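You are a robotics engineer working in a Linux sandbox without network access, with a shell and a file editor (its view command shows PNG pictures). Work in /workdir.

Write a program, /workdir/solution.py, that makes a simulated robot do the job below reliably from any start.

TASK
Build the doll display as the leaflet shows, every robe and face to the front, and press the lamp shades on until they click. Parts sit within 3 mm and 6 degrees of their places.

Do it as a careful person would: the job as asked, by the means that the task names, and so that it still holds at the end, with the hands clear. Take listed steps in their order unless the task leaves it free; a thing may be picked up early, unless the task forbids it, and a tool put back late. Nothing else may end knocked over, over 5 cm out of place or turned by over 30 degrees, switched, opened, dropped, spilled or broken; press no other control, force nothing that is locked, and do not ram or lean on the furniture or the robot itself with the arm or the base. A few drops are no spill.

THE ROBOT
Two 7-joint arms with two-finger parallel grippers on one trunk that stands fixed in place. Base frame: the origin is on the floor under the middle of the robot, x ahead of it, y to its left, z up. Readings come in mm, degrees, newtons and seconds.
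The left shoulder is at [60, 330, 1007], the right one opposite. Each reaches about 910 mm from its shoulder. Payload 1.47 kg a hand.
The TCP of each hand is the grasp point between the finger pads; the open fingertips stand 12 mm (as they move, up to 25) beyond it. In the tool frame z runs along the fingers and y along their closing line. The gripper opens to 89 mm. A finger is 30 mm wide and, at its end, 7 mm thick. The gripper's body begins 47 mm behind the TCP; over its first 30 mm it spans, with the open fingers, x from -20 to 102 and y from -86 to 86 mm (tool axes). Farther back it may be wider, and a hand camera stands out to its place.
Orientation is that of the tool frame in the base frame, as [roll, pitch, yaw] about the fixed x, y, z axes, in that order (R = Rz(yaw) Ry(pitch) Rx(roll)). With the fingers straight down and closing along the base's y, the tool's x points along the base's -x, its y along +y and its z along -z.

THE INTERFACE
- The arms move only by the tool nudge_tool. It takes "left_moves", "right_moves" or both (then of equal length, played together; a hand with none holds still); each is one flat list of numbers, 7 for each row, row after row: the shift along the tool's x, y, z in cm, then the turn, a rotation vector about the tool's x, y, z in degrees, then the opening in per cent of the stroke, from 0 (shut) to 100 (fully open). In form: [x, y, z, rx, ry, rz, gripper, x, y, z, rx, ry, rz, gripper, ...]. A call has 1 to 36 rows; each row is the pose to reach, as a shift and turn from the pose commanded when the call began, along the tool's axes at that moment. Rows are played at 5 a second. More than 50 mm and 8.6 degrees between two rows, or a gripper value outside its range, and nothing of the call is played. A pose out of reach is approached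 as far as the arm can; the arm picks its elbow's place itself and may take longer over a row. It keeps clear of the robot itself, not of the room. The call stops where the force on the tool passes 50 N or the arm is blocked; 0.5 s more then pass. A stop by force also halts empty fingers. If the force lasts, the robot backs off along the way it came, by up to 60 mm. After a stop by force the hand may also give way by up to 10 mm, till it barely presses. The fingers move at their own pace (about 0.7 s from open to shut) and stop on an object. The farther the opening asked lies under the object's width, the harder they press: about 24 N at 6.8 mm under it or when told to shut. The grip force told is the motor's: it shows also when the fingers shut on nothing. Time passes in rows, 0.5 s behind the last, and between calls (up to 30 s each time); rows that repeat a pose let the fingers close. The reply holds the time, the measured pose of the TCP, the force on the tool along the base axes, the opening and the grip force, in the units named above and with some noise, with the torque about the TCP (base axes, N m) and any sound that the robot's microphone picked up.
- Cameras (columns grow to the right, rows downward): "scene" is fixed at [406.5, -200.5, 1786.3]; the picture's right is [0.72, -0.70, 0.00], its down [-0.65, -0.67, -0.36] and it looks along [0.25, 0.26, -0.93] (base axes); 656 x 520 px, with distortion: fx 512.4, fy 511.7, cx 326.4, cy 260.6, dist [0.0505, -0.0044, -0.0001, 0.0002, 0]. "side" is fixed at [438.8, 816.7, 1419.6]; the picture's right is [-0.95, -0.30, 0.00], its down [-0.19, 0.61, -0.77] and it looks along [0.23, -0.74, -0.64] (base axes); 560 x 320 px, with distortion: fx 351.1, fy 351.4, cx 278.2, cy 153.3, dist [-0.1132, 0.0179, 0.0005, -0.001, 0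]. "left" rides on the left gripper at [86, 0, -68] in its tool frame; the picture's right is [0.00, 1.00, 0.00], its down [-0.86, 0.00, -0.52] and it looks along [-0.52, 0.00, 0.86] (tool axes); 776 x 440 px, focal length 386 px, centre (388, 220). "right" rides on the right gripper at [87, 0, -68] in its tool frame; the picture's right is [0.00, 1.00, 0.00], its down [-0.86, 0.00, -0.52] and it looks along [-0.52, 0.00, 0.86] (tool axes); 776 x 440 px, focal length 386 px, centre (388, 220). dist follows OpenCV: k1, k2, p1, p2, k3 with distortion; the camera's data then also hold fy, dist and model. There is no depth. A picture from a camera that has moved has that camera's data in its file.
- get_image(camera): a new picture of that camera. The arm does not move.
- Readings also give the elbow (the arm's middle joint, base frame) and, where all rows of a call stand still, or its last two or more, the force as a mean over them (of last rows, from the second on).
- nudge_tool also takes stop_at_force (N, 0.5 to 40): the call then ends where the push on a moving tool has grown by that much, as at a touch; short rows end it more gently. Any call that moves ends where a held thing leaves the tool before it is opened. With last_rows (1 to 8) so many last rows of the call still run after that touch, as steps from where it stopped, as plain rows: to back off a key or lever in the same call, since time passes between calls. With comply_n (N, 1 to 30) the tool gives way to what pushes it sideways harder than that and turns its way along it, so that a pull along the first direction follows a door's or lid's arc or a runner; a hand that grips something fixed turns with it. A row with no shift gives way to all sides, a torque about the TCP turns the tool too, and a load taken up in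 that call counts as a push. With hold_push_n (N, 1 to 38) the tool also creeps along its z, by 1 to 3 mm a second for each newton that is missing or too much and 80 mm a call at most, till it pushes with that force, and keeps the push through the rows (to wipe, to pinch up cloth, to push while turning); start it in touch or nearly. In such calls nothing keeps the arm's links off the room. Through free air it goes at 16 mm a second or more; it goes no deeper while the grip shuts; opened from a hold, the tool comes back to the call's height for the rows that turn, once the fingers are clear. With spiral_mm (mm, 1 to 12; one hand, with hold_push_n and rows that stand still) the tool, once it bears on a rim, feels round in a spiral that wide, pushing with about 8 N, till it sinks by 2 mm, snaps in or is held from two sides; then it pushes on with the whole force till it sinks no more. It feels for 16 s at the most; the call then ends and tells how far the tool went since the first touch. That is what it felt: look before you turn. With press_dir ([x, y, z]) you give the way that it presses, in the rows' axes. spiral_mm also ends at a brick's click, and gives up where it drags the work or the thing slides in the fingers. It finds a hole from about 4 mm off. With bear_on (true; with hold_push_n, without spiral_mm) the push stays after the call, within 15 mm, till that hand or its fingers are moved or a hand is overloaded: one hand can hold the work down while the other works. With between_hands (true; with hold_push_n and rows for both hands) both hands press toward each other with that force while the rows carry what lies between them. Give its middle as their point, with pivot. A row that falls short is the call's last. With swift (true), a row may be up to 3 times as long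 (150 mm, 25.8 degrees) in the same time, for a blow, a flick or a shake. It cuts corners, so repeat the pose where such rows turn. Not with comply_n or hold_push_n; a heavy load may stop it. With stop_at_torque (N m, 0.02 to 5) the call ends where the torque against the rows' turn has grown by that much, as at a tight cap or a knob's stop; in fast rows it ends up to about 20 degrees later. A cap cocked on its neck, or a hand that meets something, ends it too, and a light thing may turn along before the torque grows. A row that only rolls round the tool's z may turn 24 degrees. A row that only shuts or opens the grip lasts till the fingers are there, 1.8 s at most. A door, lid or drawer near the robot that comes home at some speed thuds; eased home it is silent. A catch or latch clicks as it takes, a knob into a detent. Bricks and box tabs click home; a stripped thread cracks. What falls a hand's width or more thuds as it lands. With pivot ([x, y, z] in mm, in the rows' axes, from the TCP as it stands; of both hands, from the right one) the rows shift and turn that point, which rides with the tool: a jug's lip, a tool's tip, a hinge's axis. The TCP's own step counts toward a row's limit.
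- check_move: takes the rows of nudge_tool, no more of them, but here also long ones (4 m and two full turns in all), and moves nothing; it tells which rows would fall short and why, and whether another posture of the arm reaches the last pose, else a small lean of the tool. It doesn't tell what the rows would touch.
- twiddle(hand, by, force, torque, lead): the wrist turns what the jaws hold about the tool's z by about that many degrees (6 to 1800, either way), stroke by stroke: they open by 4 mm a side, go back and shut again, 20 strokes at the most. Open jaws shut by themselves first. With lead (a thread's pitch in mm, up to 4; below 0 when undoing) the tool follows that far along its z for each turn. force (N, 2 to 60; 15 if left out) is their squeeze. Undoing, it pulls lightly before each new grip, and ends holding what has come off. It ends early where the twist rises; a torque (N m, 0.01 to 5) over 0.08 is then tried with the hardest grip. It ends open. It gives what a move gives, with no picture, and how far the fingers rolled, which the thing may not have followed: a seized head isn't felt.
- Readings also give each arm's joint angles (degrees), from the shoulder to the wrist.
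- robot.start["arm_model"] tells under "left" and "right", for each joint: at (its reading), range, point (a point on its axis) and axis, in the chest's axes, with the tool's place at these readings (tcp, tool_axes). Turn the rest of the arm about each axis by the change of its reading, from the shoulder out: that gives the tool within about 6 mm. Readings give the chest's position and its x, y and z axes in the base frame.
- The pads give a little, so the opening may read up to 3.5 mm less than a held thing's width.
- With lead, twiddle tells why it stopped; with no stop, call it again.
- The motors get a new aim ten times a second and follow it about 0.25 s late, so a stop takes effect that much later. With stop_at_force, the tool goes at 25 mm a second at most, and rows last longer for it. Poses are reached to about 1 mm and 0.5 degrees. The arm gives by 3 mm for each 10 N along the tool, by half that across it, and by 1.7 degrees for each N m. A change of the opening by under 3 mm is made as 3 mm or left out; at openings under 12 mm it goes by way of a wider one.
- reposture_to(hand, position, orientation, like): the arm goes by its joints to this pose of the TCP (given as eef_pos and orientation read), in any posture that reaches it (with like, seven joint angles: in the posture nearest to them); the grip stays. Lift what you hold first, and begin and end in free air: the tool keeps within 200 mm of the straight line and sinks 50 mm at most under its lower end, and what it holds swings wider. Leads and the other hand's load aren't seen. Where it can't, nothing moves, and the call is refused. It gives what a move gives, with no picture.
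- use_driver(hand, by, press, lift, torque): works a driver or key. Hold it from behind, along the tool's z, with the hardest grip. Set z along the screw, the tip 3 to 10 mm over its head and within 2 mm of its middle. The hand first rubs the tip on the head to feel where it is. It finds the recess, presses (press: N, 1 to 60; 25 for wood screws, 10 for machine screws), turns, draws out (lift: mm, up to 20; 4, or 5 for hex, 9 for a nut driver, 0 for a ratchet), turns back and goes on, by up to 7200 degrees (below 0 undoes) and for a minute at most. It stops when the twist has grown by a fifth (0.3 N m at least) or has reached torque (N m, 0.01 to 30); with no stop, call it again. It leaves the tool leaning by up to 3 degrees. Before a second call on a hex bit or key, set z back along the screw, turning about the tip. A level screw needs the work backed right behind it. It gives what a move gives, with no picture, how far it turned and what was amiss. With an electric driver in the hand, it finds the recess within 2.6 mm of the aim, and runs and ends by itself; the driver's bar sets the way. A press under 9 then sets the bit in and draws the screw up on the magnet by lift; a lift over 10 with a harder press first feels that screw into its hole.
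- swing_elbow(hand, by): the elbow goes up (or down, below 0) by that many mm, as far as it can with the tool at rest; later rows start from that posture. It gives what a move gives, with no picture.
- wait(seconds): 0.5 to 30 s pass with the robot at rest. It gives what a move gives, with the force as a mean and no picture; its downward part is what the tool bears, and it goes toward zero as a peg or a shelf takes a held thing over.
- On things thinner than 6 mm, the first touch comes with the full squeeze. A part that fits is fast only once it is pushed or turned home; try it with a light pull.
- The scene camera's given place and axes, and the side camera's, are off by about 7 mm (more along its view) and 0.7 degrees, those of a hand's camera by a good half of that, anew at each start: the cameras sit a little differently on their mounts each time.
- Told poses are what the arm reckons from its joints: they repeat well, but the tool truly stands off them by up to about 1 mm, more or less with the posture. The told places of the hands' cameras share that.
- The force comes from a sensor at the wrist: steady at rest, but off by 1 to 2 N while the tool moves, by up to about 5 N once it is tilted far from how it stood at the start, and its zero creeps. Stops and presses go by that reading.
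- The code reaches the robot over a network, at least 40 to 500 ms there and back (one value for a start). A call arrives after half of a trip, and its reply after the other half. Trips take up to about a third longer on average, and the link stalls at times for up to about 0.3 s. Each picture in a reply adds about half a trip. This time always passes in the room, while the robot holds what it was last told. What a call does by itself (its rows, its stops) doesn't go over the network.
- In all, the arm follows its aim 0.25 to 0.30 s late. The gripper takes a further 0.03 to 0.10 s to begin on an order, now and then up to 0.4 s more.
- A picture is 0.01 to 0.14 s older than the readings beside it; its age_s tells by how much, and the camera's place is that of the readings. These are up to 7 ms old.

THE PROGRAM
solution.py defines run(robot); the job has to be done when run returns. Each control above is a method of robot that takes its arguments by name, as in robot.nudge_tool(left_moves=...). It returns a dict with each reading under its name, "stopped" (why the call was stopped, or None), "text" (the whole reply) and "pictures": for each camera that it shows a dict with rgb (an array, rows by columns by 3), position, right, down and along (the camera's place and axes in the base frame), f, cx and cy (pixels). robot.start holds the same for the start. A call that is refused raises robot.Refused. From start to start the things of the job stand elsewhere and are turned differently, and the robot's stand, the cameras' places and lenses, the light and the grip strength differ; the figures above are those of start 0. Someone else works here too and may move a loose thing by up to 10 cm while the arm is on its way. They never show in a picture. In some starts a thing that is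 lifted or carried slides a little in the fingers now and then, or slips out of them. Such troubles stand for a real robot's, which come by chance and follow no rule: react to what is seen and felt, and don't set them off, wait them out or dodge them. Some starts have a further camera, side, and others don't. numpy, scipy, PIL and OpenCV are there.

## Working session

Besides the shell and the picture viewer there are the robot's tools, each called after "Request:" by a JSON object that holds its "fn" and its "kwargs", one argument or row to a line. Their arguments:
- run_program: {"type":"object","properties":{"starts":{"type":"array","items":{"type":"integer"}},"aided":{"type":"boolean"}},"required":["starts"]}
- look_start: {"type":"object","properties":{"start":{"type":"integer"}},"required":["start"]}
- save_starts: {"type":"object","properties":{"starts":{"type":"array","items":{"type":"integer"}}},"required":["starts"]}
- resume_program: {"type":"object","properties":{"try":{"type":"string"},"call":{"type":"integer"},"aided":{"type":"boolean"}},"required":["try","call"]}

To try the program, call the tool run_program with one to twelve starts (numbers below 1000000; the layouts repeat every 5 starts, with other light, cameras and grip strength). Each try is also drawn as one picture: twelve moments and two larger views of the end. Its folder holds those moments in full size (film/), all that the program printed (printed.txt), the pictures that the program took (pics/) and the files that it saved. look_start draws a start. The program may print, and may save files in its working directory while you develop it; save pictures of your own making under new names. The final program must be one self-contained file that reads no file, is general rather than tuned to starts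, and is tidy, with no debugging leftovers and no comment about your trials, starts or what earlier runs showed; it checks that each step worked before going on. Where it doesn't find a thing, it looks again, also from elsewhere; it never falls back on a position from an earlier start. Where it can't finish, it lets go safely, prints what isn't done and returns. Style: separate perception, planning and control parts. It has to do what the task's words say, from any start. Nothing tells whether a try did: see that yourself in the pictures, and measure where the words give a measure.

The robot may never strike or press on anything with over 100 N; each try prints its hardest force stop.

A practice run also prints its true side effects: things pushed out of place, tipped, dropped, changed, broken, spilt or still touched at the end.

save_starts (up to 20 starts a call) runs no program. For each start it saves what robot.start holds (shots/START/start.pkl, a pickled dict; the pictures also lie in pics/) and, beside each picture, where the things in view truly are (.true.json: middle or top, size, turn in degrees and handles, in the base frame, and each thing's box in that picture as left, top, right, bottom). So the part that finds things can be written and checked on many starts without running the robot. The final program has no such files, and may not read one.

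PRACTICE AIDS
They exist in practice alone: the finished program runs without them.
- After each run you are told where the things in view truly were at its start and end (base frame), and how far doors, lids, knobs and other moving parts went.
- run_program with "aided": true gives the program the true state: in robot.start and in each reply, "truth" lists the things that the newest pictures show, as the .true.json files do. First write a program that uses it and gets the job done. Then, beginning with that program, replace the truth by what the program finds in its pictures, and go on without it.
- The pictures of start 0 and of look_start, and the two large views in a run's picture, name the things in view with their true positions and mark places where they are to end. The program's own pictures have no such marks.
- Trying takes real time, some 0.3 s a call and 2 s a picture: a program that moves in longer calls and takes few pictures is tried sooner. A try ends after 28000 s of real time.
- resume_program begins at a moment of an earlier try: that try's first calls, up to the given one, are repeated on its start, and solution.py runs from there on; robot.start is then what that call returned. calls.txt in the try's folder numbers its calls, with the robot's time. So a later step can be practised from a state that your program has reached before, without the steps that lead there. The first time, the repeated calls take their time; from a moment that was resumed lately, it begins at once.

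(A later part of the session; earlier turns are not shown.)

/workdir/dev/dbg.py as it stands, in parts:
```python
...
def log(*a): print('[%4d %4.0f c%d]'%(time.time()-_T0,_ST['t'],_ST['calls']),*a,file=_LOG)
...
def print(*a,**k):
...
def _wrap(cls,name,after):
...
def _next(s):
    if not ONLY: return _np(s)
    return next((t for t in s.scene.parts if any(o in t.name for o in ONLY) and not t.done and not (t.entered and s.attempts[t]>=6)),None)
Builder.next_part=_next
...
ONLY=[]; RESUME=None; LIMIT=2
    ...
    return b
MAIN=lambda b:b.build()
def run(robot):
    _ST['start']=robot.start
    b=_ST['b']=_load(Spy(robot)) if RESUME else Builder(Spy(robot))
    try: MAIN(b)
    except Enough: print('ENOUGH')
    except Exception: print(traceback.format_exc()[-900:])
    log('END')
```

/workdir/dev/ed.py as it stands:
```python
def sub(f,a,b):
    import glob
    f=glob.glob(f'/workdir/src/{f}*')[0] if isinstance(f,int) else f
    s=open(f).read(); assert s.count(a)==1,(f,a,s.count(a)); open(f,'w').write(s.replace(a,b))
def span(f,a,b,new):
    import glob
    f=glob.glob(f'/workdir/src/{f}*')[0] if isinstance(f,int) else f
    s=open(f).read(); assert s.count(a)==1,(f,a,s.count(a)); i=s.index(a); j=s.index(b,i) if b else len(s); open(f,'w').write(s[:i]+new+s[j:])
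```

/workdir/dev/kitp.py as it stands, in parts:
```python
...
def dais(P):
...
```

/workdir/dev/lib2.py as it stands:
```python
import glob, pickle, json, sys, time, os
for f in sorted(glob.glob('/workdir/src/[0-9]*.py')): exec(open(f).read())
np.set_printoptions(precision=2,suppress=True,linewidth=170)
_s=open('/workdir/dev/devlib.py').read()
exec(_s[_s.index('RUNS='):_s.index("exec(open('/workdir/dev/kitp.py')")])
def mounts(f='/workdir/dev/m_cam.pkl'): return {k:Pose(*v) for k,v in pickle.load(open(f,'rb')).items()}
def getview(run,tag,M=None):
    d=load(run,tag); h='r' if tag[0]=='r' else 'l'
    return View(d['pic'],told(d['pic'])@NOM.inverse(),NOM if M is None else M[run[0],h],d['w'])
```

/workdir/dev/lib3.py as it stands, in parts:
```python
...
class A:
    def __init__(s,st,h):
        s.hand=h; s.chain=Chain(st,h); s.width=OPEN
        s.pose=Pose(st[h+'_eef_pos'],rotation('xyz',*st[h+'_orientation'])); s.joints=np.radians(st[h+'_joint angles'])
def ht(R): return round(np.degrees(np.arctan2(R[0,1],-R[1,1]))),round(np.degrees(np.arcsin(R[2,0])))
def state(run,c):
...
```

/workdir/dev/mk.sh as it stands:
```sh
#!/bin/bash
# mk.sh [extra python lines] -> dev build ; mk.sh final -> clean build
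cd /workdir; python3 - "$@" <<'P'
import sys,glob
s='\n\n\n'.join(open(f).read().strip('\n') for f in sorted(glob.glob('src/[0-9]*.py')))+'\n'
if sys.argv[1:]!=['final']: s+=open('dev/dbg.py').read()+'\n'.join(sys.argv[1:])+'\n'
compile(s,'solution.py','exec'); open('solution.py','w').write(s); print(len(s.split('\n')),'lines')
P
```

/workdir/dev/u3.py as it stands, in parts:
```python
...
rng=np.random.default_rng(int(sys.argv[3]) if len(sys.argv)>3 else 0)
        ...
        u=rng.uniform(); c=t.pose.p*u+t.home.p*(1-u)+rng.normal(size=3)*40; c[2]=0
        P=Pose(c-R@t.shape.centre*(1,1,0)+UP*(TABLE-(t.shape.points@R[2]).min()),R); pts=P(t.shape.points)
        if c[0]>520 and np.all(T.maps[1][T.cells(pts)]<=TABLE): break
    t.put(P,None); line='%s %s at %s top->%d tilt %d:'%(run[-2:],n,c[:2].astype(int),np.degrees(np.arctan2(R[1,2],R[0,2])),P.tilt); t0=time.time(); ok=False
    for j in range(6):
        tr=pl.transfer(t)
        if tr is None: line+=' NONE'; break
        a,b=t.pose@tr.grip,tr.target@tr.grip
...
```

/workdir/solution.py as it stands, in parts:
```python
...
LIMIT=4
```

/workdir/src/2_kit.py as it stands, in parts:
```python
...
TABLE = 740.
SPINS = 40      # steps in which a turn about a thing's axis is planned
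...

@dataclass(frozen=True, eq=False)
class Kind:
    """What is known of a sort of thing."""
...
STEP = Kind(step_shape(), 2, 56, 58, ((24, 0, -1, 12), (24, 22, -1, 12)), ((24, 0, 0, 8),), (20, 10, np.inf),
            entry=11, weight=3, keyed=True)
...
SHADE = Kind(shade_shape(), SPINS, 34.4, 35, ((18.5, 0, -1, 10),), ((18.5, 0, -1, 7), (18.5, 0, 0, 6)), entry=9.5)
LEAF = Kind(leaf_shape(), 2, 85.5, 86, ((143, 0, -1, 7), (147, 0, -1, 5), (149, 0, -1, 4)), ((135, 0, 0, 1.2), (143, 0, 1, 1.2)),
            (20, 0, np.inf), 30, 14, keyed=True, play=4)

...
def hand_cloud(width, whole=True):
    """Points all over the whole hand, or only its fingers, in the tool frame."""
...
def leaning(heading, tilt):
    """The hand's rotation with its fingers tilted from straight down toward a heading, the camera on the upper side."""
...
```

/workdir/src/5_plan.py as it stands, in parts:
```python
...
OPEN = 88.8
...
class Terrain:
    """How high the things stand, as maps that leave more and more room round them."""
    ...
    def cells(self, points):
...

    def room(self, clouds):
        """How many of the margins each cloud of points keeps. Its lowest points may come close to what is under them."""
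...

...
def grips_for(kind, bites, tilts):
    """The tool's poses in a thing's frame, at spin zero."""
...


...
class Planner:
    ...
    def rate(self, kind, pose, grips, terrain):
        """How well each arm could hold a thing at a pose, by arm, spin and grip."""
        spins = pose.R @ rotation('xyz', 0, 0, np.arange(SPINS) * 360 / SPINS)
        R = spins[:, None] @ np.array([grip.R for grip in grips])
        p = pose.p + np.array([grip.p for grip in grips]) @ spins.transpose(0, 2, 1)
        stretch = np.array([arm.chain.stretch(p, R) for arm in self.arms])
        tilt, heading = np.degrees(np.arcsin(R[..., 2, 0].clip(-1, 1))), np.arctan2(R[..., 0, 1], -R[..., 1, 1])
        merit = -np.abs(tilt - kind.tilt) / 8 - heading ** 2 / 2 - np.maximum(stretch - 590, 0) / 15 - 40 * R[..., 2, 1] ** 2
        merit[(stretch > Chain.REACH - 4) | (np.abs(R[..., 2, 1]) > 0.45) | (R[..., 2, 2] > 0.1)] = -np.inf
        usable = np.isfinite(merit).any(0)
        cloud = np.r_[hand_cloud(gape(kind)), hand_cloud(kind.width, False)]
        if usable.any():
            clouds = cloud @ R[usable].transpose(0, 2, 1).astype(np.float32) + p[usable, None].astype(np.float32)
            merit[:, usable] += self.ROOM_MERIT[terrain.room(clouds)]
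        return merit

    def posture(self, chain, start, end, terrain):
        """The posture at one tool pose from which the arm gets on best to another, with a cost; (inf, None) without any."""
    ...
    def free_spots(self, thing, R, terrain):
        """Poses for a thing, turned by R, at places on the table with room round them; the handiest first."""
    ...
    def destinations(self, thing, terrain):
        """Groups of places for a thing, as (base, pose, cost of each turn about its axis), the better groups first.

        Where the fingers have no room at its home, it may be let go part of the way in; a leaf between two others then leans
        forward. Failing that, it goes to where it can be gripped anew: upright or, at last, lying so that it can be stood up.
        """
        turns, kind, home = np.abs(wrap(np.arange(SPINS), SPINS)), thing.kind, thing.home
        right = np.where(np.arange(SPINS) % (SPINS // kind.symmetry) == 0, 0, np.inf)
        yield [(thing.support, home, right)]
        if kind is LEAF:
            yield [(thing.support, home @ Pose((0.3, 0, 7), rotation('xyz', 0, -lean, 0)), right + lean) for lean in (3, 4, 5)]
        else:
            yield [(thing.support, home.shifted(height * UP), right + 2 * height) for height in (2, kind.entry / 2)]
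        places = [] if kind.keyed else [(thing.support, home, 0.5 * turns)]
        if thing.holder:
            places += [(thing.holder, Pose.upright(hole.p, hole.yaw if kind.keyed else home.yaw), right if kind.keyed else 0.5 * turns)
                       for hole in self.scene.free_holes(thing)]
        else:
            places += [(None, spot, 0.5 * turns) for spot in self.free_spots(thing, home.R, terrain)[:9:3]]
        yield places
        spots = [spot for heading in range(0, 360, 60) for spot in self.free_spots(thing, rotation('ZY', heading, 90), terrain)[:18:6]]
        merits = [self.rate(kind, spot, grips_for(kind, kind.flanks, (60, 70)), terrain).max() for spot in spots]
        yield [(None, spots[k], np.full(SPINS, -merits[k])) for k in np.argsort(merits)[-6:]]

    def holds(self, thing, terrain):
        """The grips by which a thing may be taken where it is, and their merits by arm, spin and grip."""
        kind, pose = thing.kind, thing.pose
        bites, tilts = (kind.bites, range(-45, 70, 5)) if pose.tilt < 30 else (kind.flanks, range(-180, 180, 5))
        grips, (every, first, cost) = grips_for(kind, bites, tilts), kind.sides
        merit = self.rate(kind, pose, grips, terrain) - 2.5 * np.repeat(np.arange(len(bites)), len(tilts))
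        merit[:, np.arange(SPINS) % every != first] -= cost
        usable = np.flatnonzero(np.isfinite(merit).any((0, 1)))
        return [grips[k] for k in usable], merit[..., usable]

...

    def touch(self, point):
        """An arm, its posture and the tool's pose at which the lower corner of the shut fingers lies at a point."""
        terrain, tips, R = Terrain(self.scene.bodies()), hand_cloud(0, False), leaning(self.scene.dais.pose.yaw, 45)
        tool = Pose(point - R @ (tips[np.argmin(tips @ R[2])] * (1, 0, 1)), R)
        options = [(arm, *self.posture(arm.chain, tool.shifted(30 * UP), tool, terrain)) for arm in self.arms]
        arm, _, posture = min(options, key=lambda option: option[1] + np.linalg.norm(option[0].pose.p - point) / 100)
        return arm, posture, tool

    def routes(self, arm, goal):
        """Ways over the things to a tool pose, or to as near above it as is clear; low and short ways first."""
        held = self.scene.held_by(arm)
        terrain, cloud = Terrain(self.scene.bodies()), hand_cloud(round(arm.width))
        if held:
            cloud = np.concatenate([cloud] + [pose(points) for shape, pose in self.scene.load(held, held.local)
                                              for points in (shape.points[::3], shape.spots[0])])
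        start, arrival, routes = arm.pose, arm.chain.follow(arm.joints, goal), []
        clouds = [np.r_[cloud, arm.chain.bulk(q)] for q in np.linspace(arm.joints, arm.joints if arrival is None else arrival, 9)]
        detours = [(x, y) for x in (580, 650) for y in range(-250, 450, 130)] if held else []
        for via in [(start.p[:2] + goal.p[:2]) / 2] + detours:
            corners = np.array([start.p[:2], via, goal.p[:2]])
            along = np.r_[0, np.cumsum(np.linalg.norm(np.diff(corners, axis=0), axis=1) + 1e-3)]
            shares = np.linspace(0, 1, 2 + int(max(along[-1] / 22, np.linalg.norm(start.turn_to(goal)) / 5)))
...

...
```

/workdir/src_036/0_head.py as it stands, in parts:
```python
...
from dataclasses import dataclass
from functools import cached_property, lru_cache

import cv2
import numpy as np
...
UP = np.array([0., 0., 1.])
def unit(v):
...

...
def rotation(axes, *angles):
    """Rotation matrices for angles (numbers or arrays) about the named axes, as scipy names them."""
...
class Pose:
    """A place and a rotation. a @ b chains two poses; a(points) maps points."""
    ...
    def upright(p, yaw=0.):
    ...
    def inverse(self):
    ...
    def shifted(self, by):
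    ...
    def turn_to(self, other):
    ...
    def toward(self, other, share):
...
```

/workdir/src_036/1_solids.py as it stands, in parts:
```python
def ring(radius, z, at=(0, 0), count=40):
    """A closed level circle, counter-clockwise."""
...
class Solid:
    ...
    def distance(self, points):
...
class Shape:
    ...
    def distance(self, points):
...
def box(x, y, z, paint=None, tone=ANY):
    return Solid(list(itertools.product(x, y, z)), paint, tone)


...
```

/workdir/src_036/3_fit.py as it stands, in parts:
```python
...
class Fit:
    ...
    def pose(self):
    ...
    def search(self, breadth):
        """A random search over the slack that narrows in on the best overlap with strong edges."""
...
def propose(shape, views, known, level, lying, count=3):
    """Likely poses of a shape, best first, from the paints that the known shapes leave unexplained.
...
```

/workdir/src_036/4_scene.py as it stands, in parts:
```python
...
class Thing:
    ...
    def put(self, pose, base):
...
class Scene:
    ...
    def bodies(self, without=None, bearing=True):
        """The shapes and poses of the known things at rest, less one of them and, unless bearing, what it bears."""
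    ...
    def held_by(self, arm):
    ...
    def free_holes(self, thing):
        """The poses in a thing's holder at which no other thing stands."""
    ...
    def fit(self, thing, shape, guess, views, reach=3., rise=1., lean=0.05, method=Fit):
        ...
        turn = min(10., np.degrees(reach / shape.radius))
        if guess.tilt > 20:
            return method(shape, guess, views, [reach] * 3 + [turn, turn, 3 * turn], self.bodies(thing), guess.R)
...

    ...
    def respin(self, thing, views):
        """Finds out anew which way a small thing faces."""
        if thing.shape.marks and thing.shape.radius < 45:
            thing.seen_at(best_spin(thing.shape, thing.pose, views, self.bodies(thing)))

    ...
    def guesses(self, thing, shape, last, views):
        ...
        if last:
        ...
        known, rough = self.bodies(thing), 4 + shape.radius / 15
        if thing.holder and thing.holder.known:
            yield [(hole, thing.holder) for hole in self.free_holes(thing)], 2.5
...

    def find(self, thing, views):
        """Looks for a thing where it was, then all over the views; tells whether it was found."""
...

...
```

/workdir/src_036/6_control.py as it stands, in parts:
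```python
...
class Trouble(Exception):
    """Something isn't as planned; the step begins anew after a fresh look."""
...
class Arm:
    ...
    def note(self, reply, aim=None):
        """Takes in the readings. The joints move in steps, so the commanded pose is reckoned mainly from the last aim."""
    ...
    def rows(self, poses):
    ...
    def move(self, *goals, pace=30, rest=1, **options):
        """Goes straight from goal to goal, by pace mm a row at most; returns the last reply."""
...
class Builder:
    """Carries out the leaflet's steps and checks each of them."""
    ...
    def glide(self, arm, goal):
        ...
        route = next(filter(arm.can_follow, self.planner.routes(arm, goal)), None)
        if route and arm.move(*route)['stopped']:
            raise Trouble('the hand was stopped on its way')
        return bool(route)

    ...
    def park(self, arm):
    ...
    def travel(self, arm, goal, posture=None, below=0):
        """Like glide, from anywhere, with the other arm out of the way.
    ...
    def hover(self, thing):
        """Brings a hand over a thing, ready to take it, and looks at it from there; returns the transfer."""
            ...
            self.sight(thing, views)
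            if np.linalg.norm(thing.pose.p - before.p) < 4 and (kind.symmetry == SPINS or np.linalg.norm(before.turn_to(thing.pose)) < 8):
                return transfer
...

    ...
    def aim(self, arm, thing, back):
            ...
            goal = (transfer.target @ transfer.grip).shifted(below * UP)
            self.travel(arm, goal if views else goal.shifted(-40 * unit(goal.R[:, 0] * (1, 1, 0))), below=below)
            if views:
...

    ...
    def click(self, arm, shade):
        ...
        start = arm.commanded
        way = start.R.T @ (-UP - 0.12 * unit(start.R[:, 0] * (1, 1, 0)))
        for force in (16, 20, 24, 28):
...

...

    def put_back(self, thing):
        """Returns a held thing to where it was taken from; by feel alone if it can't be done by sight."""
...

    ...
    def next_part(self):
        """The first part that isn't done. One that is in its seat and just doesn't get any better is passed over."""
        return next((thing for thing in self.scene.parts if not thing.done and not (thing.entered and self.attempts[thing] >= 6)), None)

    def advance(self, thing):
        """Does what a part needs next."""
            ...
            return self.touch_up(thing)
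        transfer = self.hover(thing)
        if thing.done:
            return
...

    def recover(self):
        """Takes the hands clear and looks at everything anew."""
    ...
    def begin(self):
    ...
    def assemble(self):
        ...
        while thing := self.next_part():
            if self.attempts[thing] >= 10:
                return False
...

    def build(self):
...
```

```bash
cd /workdir && python3 - <<'E'
exec(open('dev/ed.py').read())
sub(5,"(np.abs(R[..., 2, 1]) > 0.45) | (R[..., 2, 2] > 0.1)] = -np.inf","(np.abs(R[..., 2, 1]) > 0.45) | (R[..., 2, 2] > 0.1) | (tilt < -36)] = -np.inf")
sub('dev/u3.py',"    t.put(P,None); line","    else: continue\n    t.put(P,None); line")
sub('dev/u3.py',"line+=' NONE'; break","""
            g,m=pl.holds(t,T); cl=P(t.shape.points); gap=min((o.distance(p.inverse()(cl)).min(),i) for i,(o,p) in enumerate(sc.bodies(t)))
            line+=' NONE takes %d gap %.0f'%(np.isfinite(m).sum(),gap[0])
            if len(g): line+=' rel %s'%sorted({int(round(np.degrees(np.arctan2(x.R[2,0],-x.R[2,2])))) for x in g})[::3]
            break""")
E
export OMP_NUM_THREADS=1; (timeout 500 python3 dev/u3.py 'body|tree|shade' 60 1 > /tmp/o1 2>&1 &  timeout 500 python3 dev/u3.py 'head|stem|leaf' 36 1 > /tmp/o2 2>&1; wait); cat /tmp/o1 /tmp/o2 | cut -c1-200
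```

```text
45 pink body at [ 886 -219] top->-75 tilt 87: NONE takes 0 gap 97 0s
49 blue body at [857 -56] top->-71 tilt 87: NONE takes 0 gap 4 0s
45 right shade at [ 794 -132] top->-100 tilt 89: NONE takes 0 gap 16 0s
45 green tree at [619 246] top->17 tilt 82: NONE takes 0 gap 6 0s
48 pink body at [ 846 -107] top->-57 tilt 87: NONE takes 0 gap 20 0s
45 pink body at [834 -58] top->61 tilt 87: NONE takes 0 gap 17 0s
{'body': '29/33', 'shade': '15/16', 'tree': '10/11'}
49 left leaf at [773 316] top->92 tilt 90: NONE takes 0 gap 4 0s
45 right leaf at [850 -44] top->90 tilt 89: NONE takes 0 gap 13 0s
45 left leaf at [872 253] top->-26 tilt 90: NONE takes 0 gap 10 0s
43 right bare head at [ 789 -176] top->82 tilt 68: NONE takes 0 gap 7 0s
50 left leaf at [735 355] top->-23 tilt 90: NONE takes 0 gap 12 0s
49 right bare head at [ 764 -287] top->5 tilt 68: NONE takes 0 gap 10 0s
52 middle leaf at [715 302] top->165 tilt 90: NONE takes 0 gap 3 0s
48 right stem at [661 263] top->-63 tilt 93: NONE takes 0 gap 6 0s
52 middle bare head at [ 667 -100] top->0 tilt 68: NONE takes 0 gap 4 0s
50 middle bare head at [ 658 -196] top->-107 tilt 68: NONE takes 0 gap 4 0s
49 middle bare head at [ 788 -142] top->64 tilt 68: NONE takes 0 gap 11 0s
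48 left bare head at [ 768 -116] top->169 tilt 68: NONE takes 0 gap 6 0s
52 hatted head at [839  95] top->-77 tilt 100: NONE takes 0 gap 10 0s
52 crowned head at [635 -81] top->-55 tilt 68: NONE takes 0 gap 3 0s
48 middle leaf at [739 325] top->9 tilt 90: l(-170,-10)>(0,-10)lie r(0,0)>(60,0)lie r(60,0)>(60,0)lie r(60,0)>(60,0)lie r(60,0)>(60,0)lie r(60,0)>(60,0)lie 2s
47 crowned head at [630 -69] top->93 tilt 95: NONE takes 0 gap 10 0s
45 crowned head at [ 641 -106] top->20 tilt 68: NONE takes 0 gap 3 0s
45 right leaf at [717 267] top->174 tilt 90: NONE takes 0 gap 7 0s
49 hatted head at [847  67] top->-9 tilt 99: NONE takes 0 gap 5 0s
43 left stem at [651 253] top->71 tilt 92: NONE takes 0 gap 8 0s
52 left leaf at [713 305] top->43 tilt 90: NONE takes 0 gap 5 0s
47 left leaf at [699 343] top->-155 tilt 90: NONE takes 0 gap 7 0s
{'leaf': '0/9', 'head': '11/22', 'stem': '3/5'}
```

```bash
cd /workdir && cat > /tmp/q.py <<'E'
exec(open('/workdir/dev/lib3.py').read())
import re
S={}
for l in open('/workdir/runs/036_start48/log.txt'):
    m=re.search(r'c(\d+)\] ===== (.*) 1$',l)
    if m: S.setdefault(m.group(2),int(m.group(1)))
sc,arms,pl,st=state('036_start48',S['middle leaf'])
t=sc.things['middle leaf']; T=Terrain(sc.bodies(t)); print('rack',t.holder.pose.p,t.holder.pose.yaw)
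tl=(45,50,55,60,65,70,80,90); G=grips_for(LEAF,LEAF.flanks,tl)
for h in sc.free_holes(t):
    m=pl.rate(LEAF,Pose.upright(h.p,h.yaw),G,T)
    print(h.p); 
    for a in (0,1):
        for s in (0,20):
            if np.isfinite(m[a,s]).any(): print(' ',a,s,np.round(m[a,s]),[int(pl.posture(arms[a].chain,*[Pose.upright(h.p,h.yaw)@Pose.upright((0,0,0),s*9)@g]*2,T)[1] is not None) for g in G])
for hd in (0,60,180):
    sp=pl.free_spots(t,rotation('ZY',hd,90),T)[0]; m=pl.rate(LEAF,sp,G,T); print(hd,sp.p,np.round(m[:,[0,20]].max((0,1))))
print(np.round(pl.rate(LEAF,t.home,G,T)[:,[0,20]].max((0,1))))
E
OMP_NUM_THREADS=1 python3 /tmp/q.py
```

```text
rack [743.08 309.71 740.  ] -12.597435106965925
[734.67 272.04 746.  ]
  0 0 [  2.   2.  -0. -inf -inf -inf -inf -inf   2.   0.  -5. -inf -inf -inf -inf -inf] [1, 1, 1, 1, 1, 1, 1, 1, 1, 1, 1, 1, 1, 1, 1, 1]
[754.23 359.58 746.  ]
  0 0 [  3.   3.   2.   1.   1.  -0.  -5. -inf   3.   3.   2.   1.   1.  -1. -inf -inf] [1, 1, 1, 1, 1, 1, 1, 1, 1, 1, 1, 1, 1, 1, 1, 1]
[744.41 315.66 746.  ]
  0 0 [  3.   2.   2.   1.  -0.  -1. -inf -inf   3.   2.   2.   1.  -0.  -7. -inf -inf] [1, 1, 1, 1, 1, 1, 1, 1, 1, 1, 1, 1, 1, 1, 1, 1]
0 [ 482.5  -210.    742.94] [-inf -inf -inf -inf -inf -inf -inf   3. -inf -inf -inf -inf -inf -inf   2.   3.]
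60 [ 671.25 -457.12  742.94] [-inf -inf -inf -inf -inf -inf -inf   1. -inf -inf -inf -inf -inf -inf  -2.   1.]
180 [ 637.5  -210.    742.94] [-inf -inf -inf -inf -inf -inf -inf  -2. -inf -inf  -7.  -6.  -5.  -5.  -3.  -2.]
[-inf -inf -inf -inf -inf -inf -inf -inf -inf -inf -inf -inf -inf -inf -inf -inf]
```

```bash
cd /workdir && head -22 src/0_head.py && python3 - <<'E'
exec(open('dev/ed.py').read())
sub(2,"((135, 0, 0, 1.2), (143, 0, 1, 1.2)),\n            (20","\n            ((143, 0, 1, 1), (135, 0, 0, 1.2), (105, 0, 1, 1), (70, 0, 0, 1.2), (20, 0, 0, 1.2)), (20")
sub(2,"(149, 0, -1, 4)), \n","(149, 0, -1, 4)),\n")
span(5,"        spots = [spot for heading in range(0, 360, 60)","    def holds",'''        grips, (every, first, _) = grips_for(kind, kind.flanks, range(50, 95, 5)), kind.sides
        spots = [spot for heading in range(0, 360, 60) for spot in self.free_spots(thing, rotation('ZY', heading, 90), terrain)[:24:6]]
        merits = np.array([self.rate(kind, pose, grips, terrain)[:, first::every].max(1) for pose in spots + [pose for _, pose, _ in places]])
        merits = np.max(merits[:len(spots)] + merits[len(spots):].max(0, initial=-np.inf), axis=(1, 2))
        yield [(None, spots[k], np.full(SPINS, -merits[k])) for k in np.argsort(merits)[-6:]]

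''')
sub(5,"""    def touch(self, point):
        \"\"\"An arm, its posture and the tool's pose at which the lower corner of the shut fingers lies at a point.\"\"\"
        terrain, tips, R = Terrain(self.scene.bodies()), hand_cloud(0, False), leaning(self.scene.dais.pose.yaw, 45)
        tool = Pose(point - R @ (tips[np.argmin(tips @ R[2])] * (1, 0, 1)), R)
""","""    def touch(self, point):
        \"\"\"An arm, its posture and the tool's pose at which the shut fingers touch a point of the display.\"\"\"
        terrain, tool = Terrain(self.scene.bodies()), pointing(point, leaning(self.scene.dais.pose.yaw, 45))
""")
sub(5,"""@dataclass
class Transfer""",'''def pointing(point, R):
    """The tool's pose at which the lower corner of the shut fingers lies at a point."""
    tips = hand_cloud(0, False)
    return Pose(point - R @ (tips[np.argmin(tips @ R[2])] * (1, 0, 1)), R)


@dataclass
class Transfer''')
sub(5,"""    def routes(self""",'''    def shove(self, thing):
        """An arm, its posture and the tool's poses between which the shut fingers push a fallen thing into the open, or None."""
        others, itself = Terrain(self.scene.bodies(thing, bearing=False)), Terrain([(thing.shape, thing.pose)])
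        body, hand = thing.pose(thing.shape.spots[0]), hand_cloud(0)
        middle, low, shares = body.mean(0), body[:, 2].min(), np.linspace(0, 1, 9)[:, None, None]
        around = middle + np.concatenate([ring(thing.shape.radius + gap, 0, count=24) for gap in (5, 20, 35)])

        def openness(way):
            return np.mean(others.maps[0][others.cells(around + way)] == TABLE) - abs(middle[0] + way[0] - 620) / 400

        ways = [way for length in (25, 50, 90) for way in ring(length, 0, count=24)[:-1]
                if middle[0] + way[0] > 560 and others.room(body + shares[1:] * way + 2 * UP).all()]
        for way in sorted(ways, key=openness, reverse=True):
            for heading, tilt in product((0, 45, -45, 90, -90), (10, 30, 50)):
                tool = pointing(np.r_[middle[:2], low + 0.4 * (middle[2] - low) + 0.5], leaning(heading, tilt))
                backs = np.arange(12, 130, 4)
                back = backs[np.argmax(itself.room(tool(hand) - backs[:, None, None] * unit(way)) >= 3)]
                start, end = tool.shifted(-back * unit(way)), tool.shifted(way - (back - 5) * unit(way))
                if itself.room(start(hand)) >= 3 and np.all(others.room(start(hand) + shares * (end.p - start.p)) >= 2):
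                    for arm in sorted(self.arms, key=lambda arm: -arm.side * middle[1]):
                        cost, posture = self.posture(arm.chain, start, end, others)
                        if cost < 6:
                            return arm, posture, start, end
        return None

    def routes(self''')
s=open('src/0_head.py').read()
s=s.replace("from functools import cached_property, lru_cache\n","from functools import cached_property, lru_cache\nfrom itertools import product\n"); open('src/0_head.py','w').write(s)
sub('dev/lib3.py',"s.hand=h;","s.hand=h; s.side=1 if h=='left' else -1;")
sub('dev/u3.py',"""            break
        a,b""","""            sh=pl.shove(t)
            if not sh: break
            w=sh[3].p-sh[2].p; line+=' SHOVE %s %s'%(w[:2].astype(int),ht(sh[2].R)); c=t.pose(t.shape.centre)
            t.put(t.pose.shifted(w-5*unit(w)),None); continue
        a,b""")
sub('dev/u3.py',"for j in range(6)","for j in range(8)")
E
grep -n product src/0_head.py; export OMP_NUM_THREADS=1; (timeout 560 python3 dev/u3.py 'body|tree|shade' 60 1 > /tmp/o1 2>&1 &  timeout 560 python3 dev/u3.py 'head|stem|leaf' 36 1 > /tmp/o2 2>&1; wait); cat /tmp/o1 /tmp/o2 | cut -c1-250
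```

```text
"""Builds the doll display of the leaflet with two arms and their hand cameras.

Lengths are in mm and angles in degrees. A thing's frame has its origin under its middle, x to its back,
y to the left as seen from the front, and z up.
"""
import itertools
from collections import Counter
from contextlib import suppress
from dataclasses import dataclass
from functools import cached_property, lru_cache

import cv2
import numpy as np
from scipy.linalg import eigvalsh
from scipy.ndimage import gaussian_filter1d, maximum_filter1d
from scipy.spatial import ConvexHull
from scipy.spatial.transform import Rotation

# ------------------------------------------------------------------------------------------------ geometry

UP = np.array([0., 0., 1.])

11:from itertools import product
49 blue body at [857 -56] top->-71 tilt 87: NONE takes 0 gap 4 SHOVE [ 7 28] (45,50) NONE takes 0 gap 4 5s
48 pink body at [ 846 -107] top->-57 tilt 87: NONE takes 0 gap 20 SHOVE [25 14] (45,30) NONE takes 0 gap 20 SHOVE [ 0 30] (45,50) NONE takes 0 gap 20 SHOVE [ 0 30] (45,50) NONE takes 0 gap 20 6s
45 pink body at [834 -58] top->61 tilt 87: NONE takes 0 gap 17 3s
{'body': '30/33', 'shade': '16/16', 'tree': '11/11'}
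49 left leaf at [773 316] top->92 tilt 90: NONE takes 0 gap 4 0s
45 right leaf at [850 -44] top->90 tilt 89: NONE takes 0 gap 13 SHOVE [15 25] (45,30) NONE takes 0 gap 13 SHOVE [15 25] (45,30) NONE takes 0 gap 13 SHOVE [14 53] (45,50) NONE takes 0 gap 13 10s
45 left leaf at [872 253] top->-26 tilt 90: NONE takes 0 gap 10 3s
50 left leaf at [735 355] top->-23 tilt 90: NONE takes 0 gap 12 0s
52 middle leaf at [715 302] top->165 tilt 90: NONE takes 0 gap 3 0s
48 right stem at [661 263] top->-63 tilt 93: NONE takes 0 gap 6 1s
52 middle bare head at [ 667 -100] top->0 tilt 68: NONE takes 0 gap 4 SHOVE [30  0] (0,10) NONE takes 0 gap 4 2s
50 middle bare head at [ 658 -196] top->-107 tilt 68: NONE takes 0 gap 4 SHOVE [ 0 55] (-45,50) NONE takes 0 gap 4 5s
48 left bare head at [ 768 -116] top->169 tilt 68: NONE takes 0 gap 6 1s
52 hatted head at [839  95] top->-77 tilt 100: NONE takes 0 gap 10 3s
48 middle leaf at [739 325] top->9 tilt 90: l(-170,-10)>(0,-10)lie r(0,0)>(0,0)lie r(0,0)>(0,0)lie r(0,0)>(0,0)lie r(0,0)>(0,0)lie r(0,0)>(0,0)lie r(0,0)>(0,0)lie r(0,0)>(0,0)lie 10s
45 crowned head at [ 641 -106] top->20 tilt 68: NONE takes 0 gap 3 1s
45 right leaf at [717 267] top->174 tilt 90: NONE takes 1 gap 7 rel [-90] 1s
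49 hatted head at [847  67] top->-9 tilt 99: NONE takes 0 gap 5 3s
52 left leaf at [713 305] top->43 tilt 90: NONE takes 0 gap 5 0s
47 left leaf at [699 343] top->-155 tilt 90: NONE takes 0 gap 7 0s
{'leaf': '0/9', 'head': '16/22', 'stem': '4/5'}
```

```bash
cd /workdir && grep -n "itertools" src/*.py; python3 - <<'E'
exec(open('dev/ed.py').read())
sub(0,"import itertools\n","")
import glob,re
for f in glob.glob('src/*.py'):
    s=open(f).read(); open(f,'w').write(s.replace('itertools.product','product'))
sub(5,"""if middle[0] + way[0] > 560 and others.room""","""if middle[0] + way[0] > 560 and openness(way) > openness(0 * way) and others.room""")
sub('dev/u3.py',"pts=P(t.shape.points)","pts=P(np.r_[t.shape.points,t.shape.spots[0]])")
sub(4,"if guess.tilt > 20:","if guess.tilt > 8:")
span(4,"        if thing.holder and thing.holder.known:","    def find(",'''        if thing.support and thing.support.known:
            yield [(thing.home, thing.support)], 2.5
        if thing.holder and thing.holder.known:
            yield [(hole, thing.holder) for hole in self.free_holes(thing)], 2.5
        variants = [Pose.upright((0, 0, 0), 180)] if thing.support is None else [Pose((0, y, 0)) for y in (-25, 25) if thing.kind is STEP]
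        for level in (TABLE, TABLE + 20, TABLE + 60) if thing.origin else (TABLE,):
            if not thing.holder:
                yield [(pose @ variant, None) for pose in propose(shape, views, known, level, False) for variant in [Pose()] + variants], rough
            if thing.support:
                yield [(pose, None) for pose in propose(shape, views, known, level, True)], rough

''')
sub(4,"        if thing.support and thing.support.known:","        if thing.origin:")
sub(4,"if thing.shape.marks and thing.shape.radius < 45:\n            thing.seen","if thing.kind.symmetry < SPINS and thing.shape.radius < 45:\n            thing.seen")
sub(6,"(kind.symmetry == SPINS or np.linalg.norm(before.turn_to(thing.pose)) < 8)","np.linalg.norm(before.turn_to(thing.pose)) < 8")
sub(6,"-40 * unit(goal.R[:, 0] * (1, 1, 0))","40 * np.cross(goal.R[:, 1], UP)")
sub(6,"-UP - 0.12 * unit(start.R[:, 0] * (1, 1, 0))","0.12 * np.cross(start.R[:, 1], UP) - UP")
sub(6,"""    def put_back(self""",'''    def shove(self, thing):
        """Pushes a fallen thing that can't be gripped into the open."""
        push = self.planner.shove(thing)
        if push is None:
            raise Trouble('no grip suits it')
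        arm, posture, start, end = push
        arm.opening, below = 0, thing.top + 35 - start.p[2]
        self.travel(arm, start.shifted(below * UP), posture, below)
        if not arm.move(start, pace=5, stop_at_force=3)['stopped']:
            arm.move(end, pace=4, stop_at_force=3)
        arm.move(arm.commanded.toward(start, 0.2), arm.commanded.toward(start, 0.2).shifted(below * UP), pace=8)
        self.recover()

    def put_back(self''')
sub(6,"""        transfer = self.hover(thing)
        if thing.done:""","""        if thing.base is None and not self.planner.transfer(thing):
            return self.shove(thing)
        transfer = self.hover(thing)
        if thing.done:""")
sub(6,"self.attempts[thing] >= 6","self.attempts[thing] >= 9")
sub(6,"self.attempts[thing] >= 10","self.attempts[thing] >= 14")
sub(6,"""        if route and arm.move(*route)['stopped']:
            raise Trouble('the hand was stopped on its way')""","""        stopped = route and arm.move(*route)['stopped']
        if stopped:
            raise Trouble(stopped)""")
sub('dev/dbg.py',"s.attempts[t]>=6","s.attempts[t]>=9")
sub('dev/dbg.py',"MAIN=lambda b:b.build()","""MAIN=lambda b:b.build()
# practice drops: the fingers are opened on the way
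DROP=0; DROPS='.'; _DR=dict(rng=None,done=set(),skip=set())
_gl=Builder.glide
def _glide(s,arm,goal):
    import re
    t=s.scene.held_by(arm)
    if DROP and t and t.name not in _DR['done'] and np.linalg.norm(goal.p[:2]-arm.pose.p[:2])>45:
        _DR['done'].add(t.name); rng=_DR['rng']=_DR['rng'] or np.random.default_rng(int(1e3*abs(np.sum(_ST['start']['left_eef_pos'])+np.sum(_ST['start']['pictures']['left']['position'])))+SEED)
        route=next(filter(arm.can_follow,s.planner.routes(arm,goal)),None)
        if route and rng.uniform()<DROP and re.search(DROPS,t.name):
            k=1+int(rng.uniform()*(len(route)-1)); rows=arm.rows(route[:k+2])[arm.hand+'_moves']
            if k+2>35: rows=arm.rows(route[:k+2][1::2])[arm.hand+'_moves']
            for j in (1,2,3):
                if len(rows)>=7*j+7: rows[-7*(j-1)-1]=min(100,100*(arm.width+14)/OPEN)
            rows[-1]=min(100,100*(arm.width+14)/OPEN)
            try: arm.note(arm.robot.nudge_tool(**{arm.hand+'_moves':rows}))
            except arm.robot.Refused: return _gl(s,arm,goal)
            log('  DROP',t.name,'at',t.pose.p); arm.move(rest=3); _ST['rec']=-LIMIT*0; raise Trouble('dropped')
    return _gl(s,arm,goal)
Builder.glide=_glide; SEED=0
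_wrap(Planner,'shove',lambda r,s,t:log('  SHOVE',*((r[0].hand,r[2].p,r[3].p-r[2].p,ht(r[2].R)) if r else ['NONE'])))
def drops(b):
    b.begin()
    for t in b.scene.parts:
        if ONLY and not any(o in t.name for o in ONLY): continue
        if t.support is not b.scene.dais and not t.support.done: continue
        _ST['rec']=0; stuck=0
        try:
            while not t.done and b.attempts[t]<10 and stuck<2:
                b.attempts[t]+=1
                try: b.advance(t)
                except Trouble as e:
                    print(t.name,':',e); stuck+=('no grip' in str(e))*2
                    if stuck<2: b.recover()
        except Enough: pass
        if not t.done: print('FAILED',t.name)
        elif b.attempts[t]>1: log('  RECOVERED',t.name,b.attempts[t])
    for a in b.arms: b.park(a)""")
E
dev/mk.sh "LIMIT=4" "DROP=0.35" "DROPS='body|head|stem|shade|tree'" "ONLY=['step','body','head','stem','shade','tree']" "MAIN=drops"
```

```text
src/0_head.py:6:import itertools
src/0_head.py:11:from itertools import product
src/1_solids.py:119:    return Solid(list(itertools.product(x, y, z)), paint, tone)
2001 lines
```

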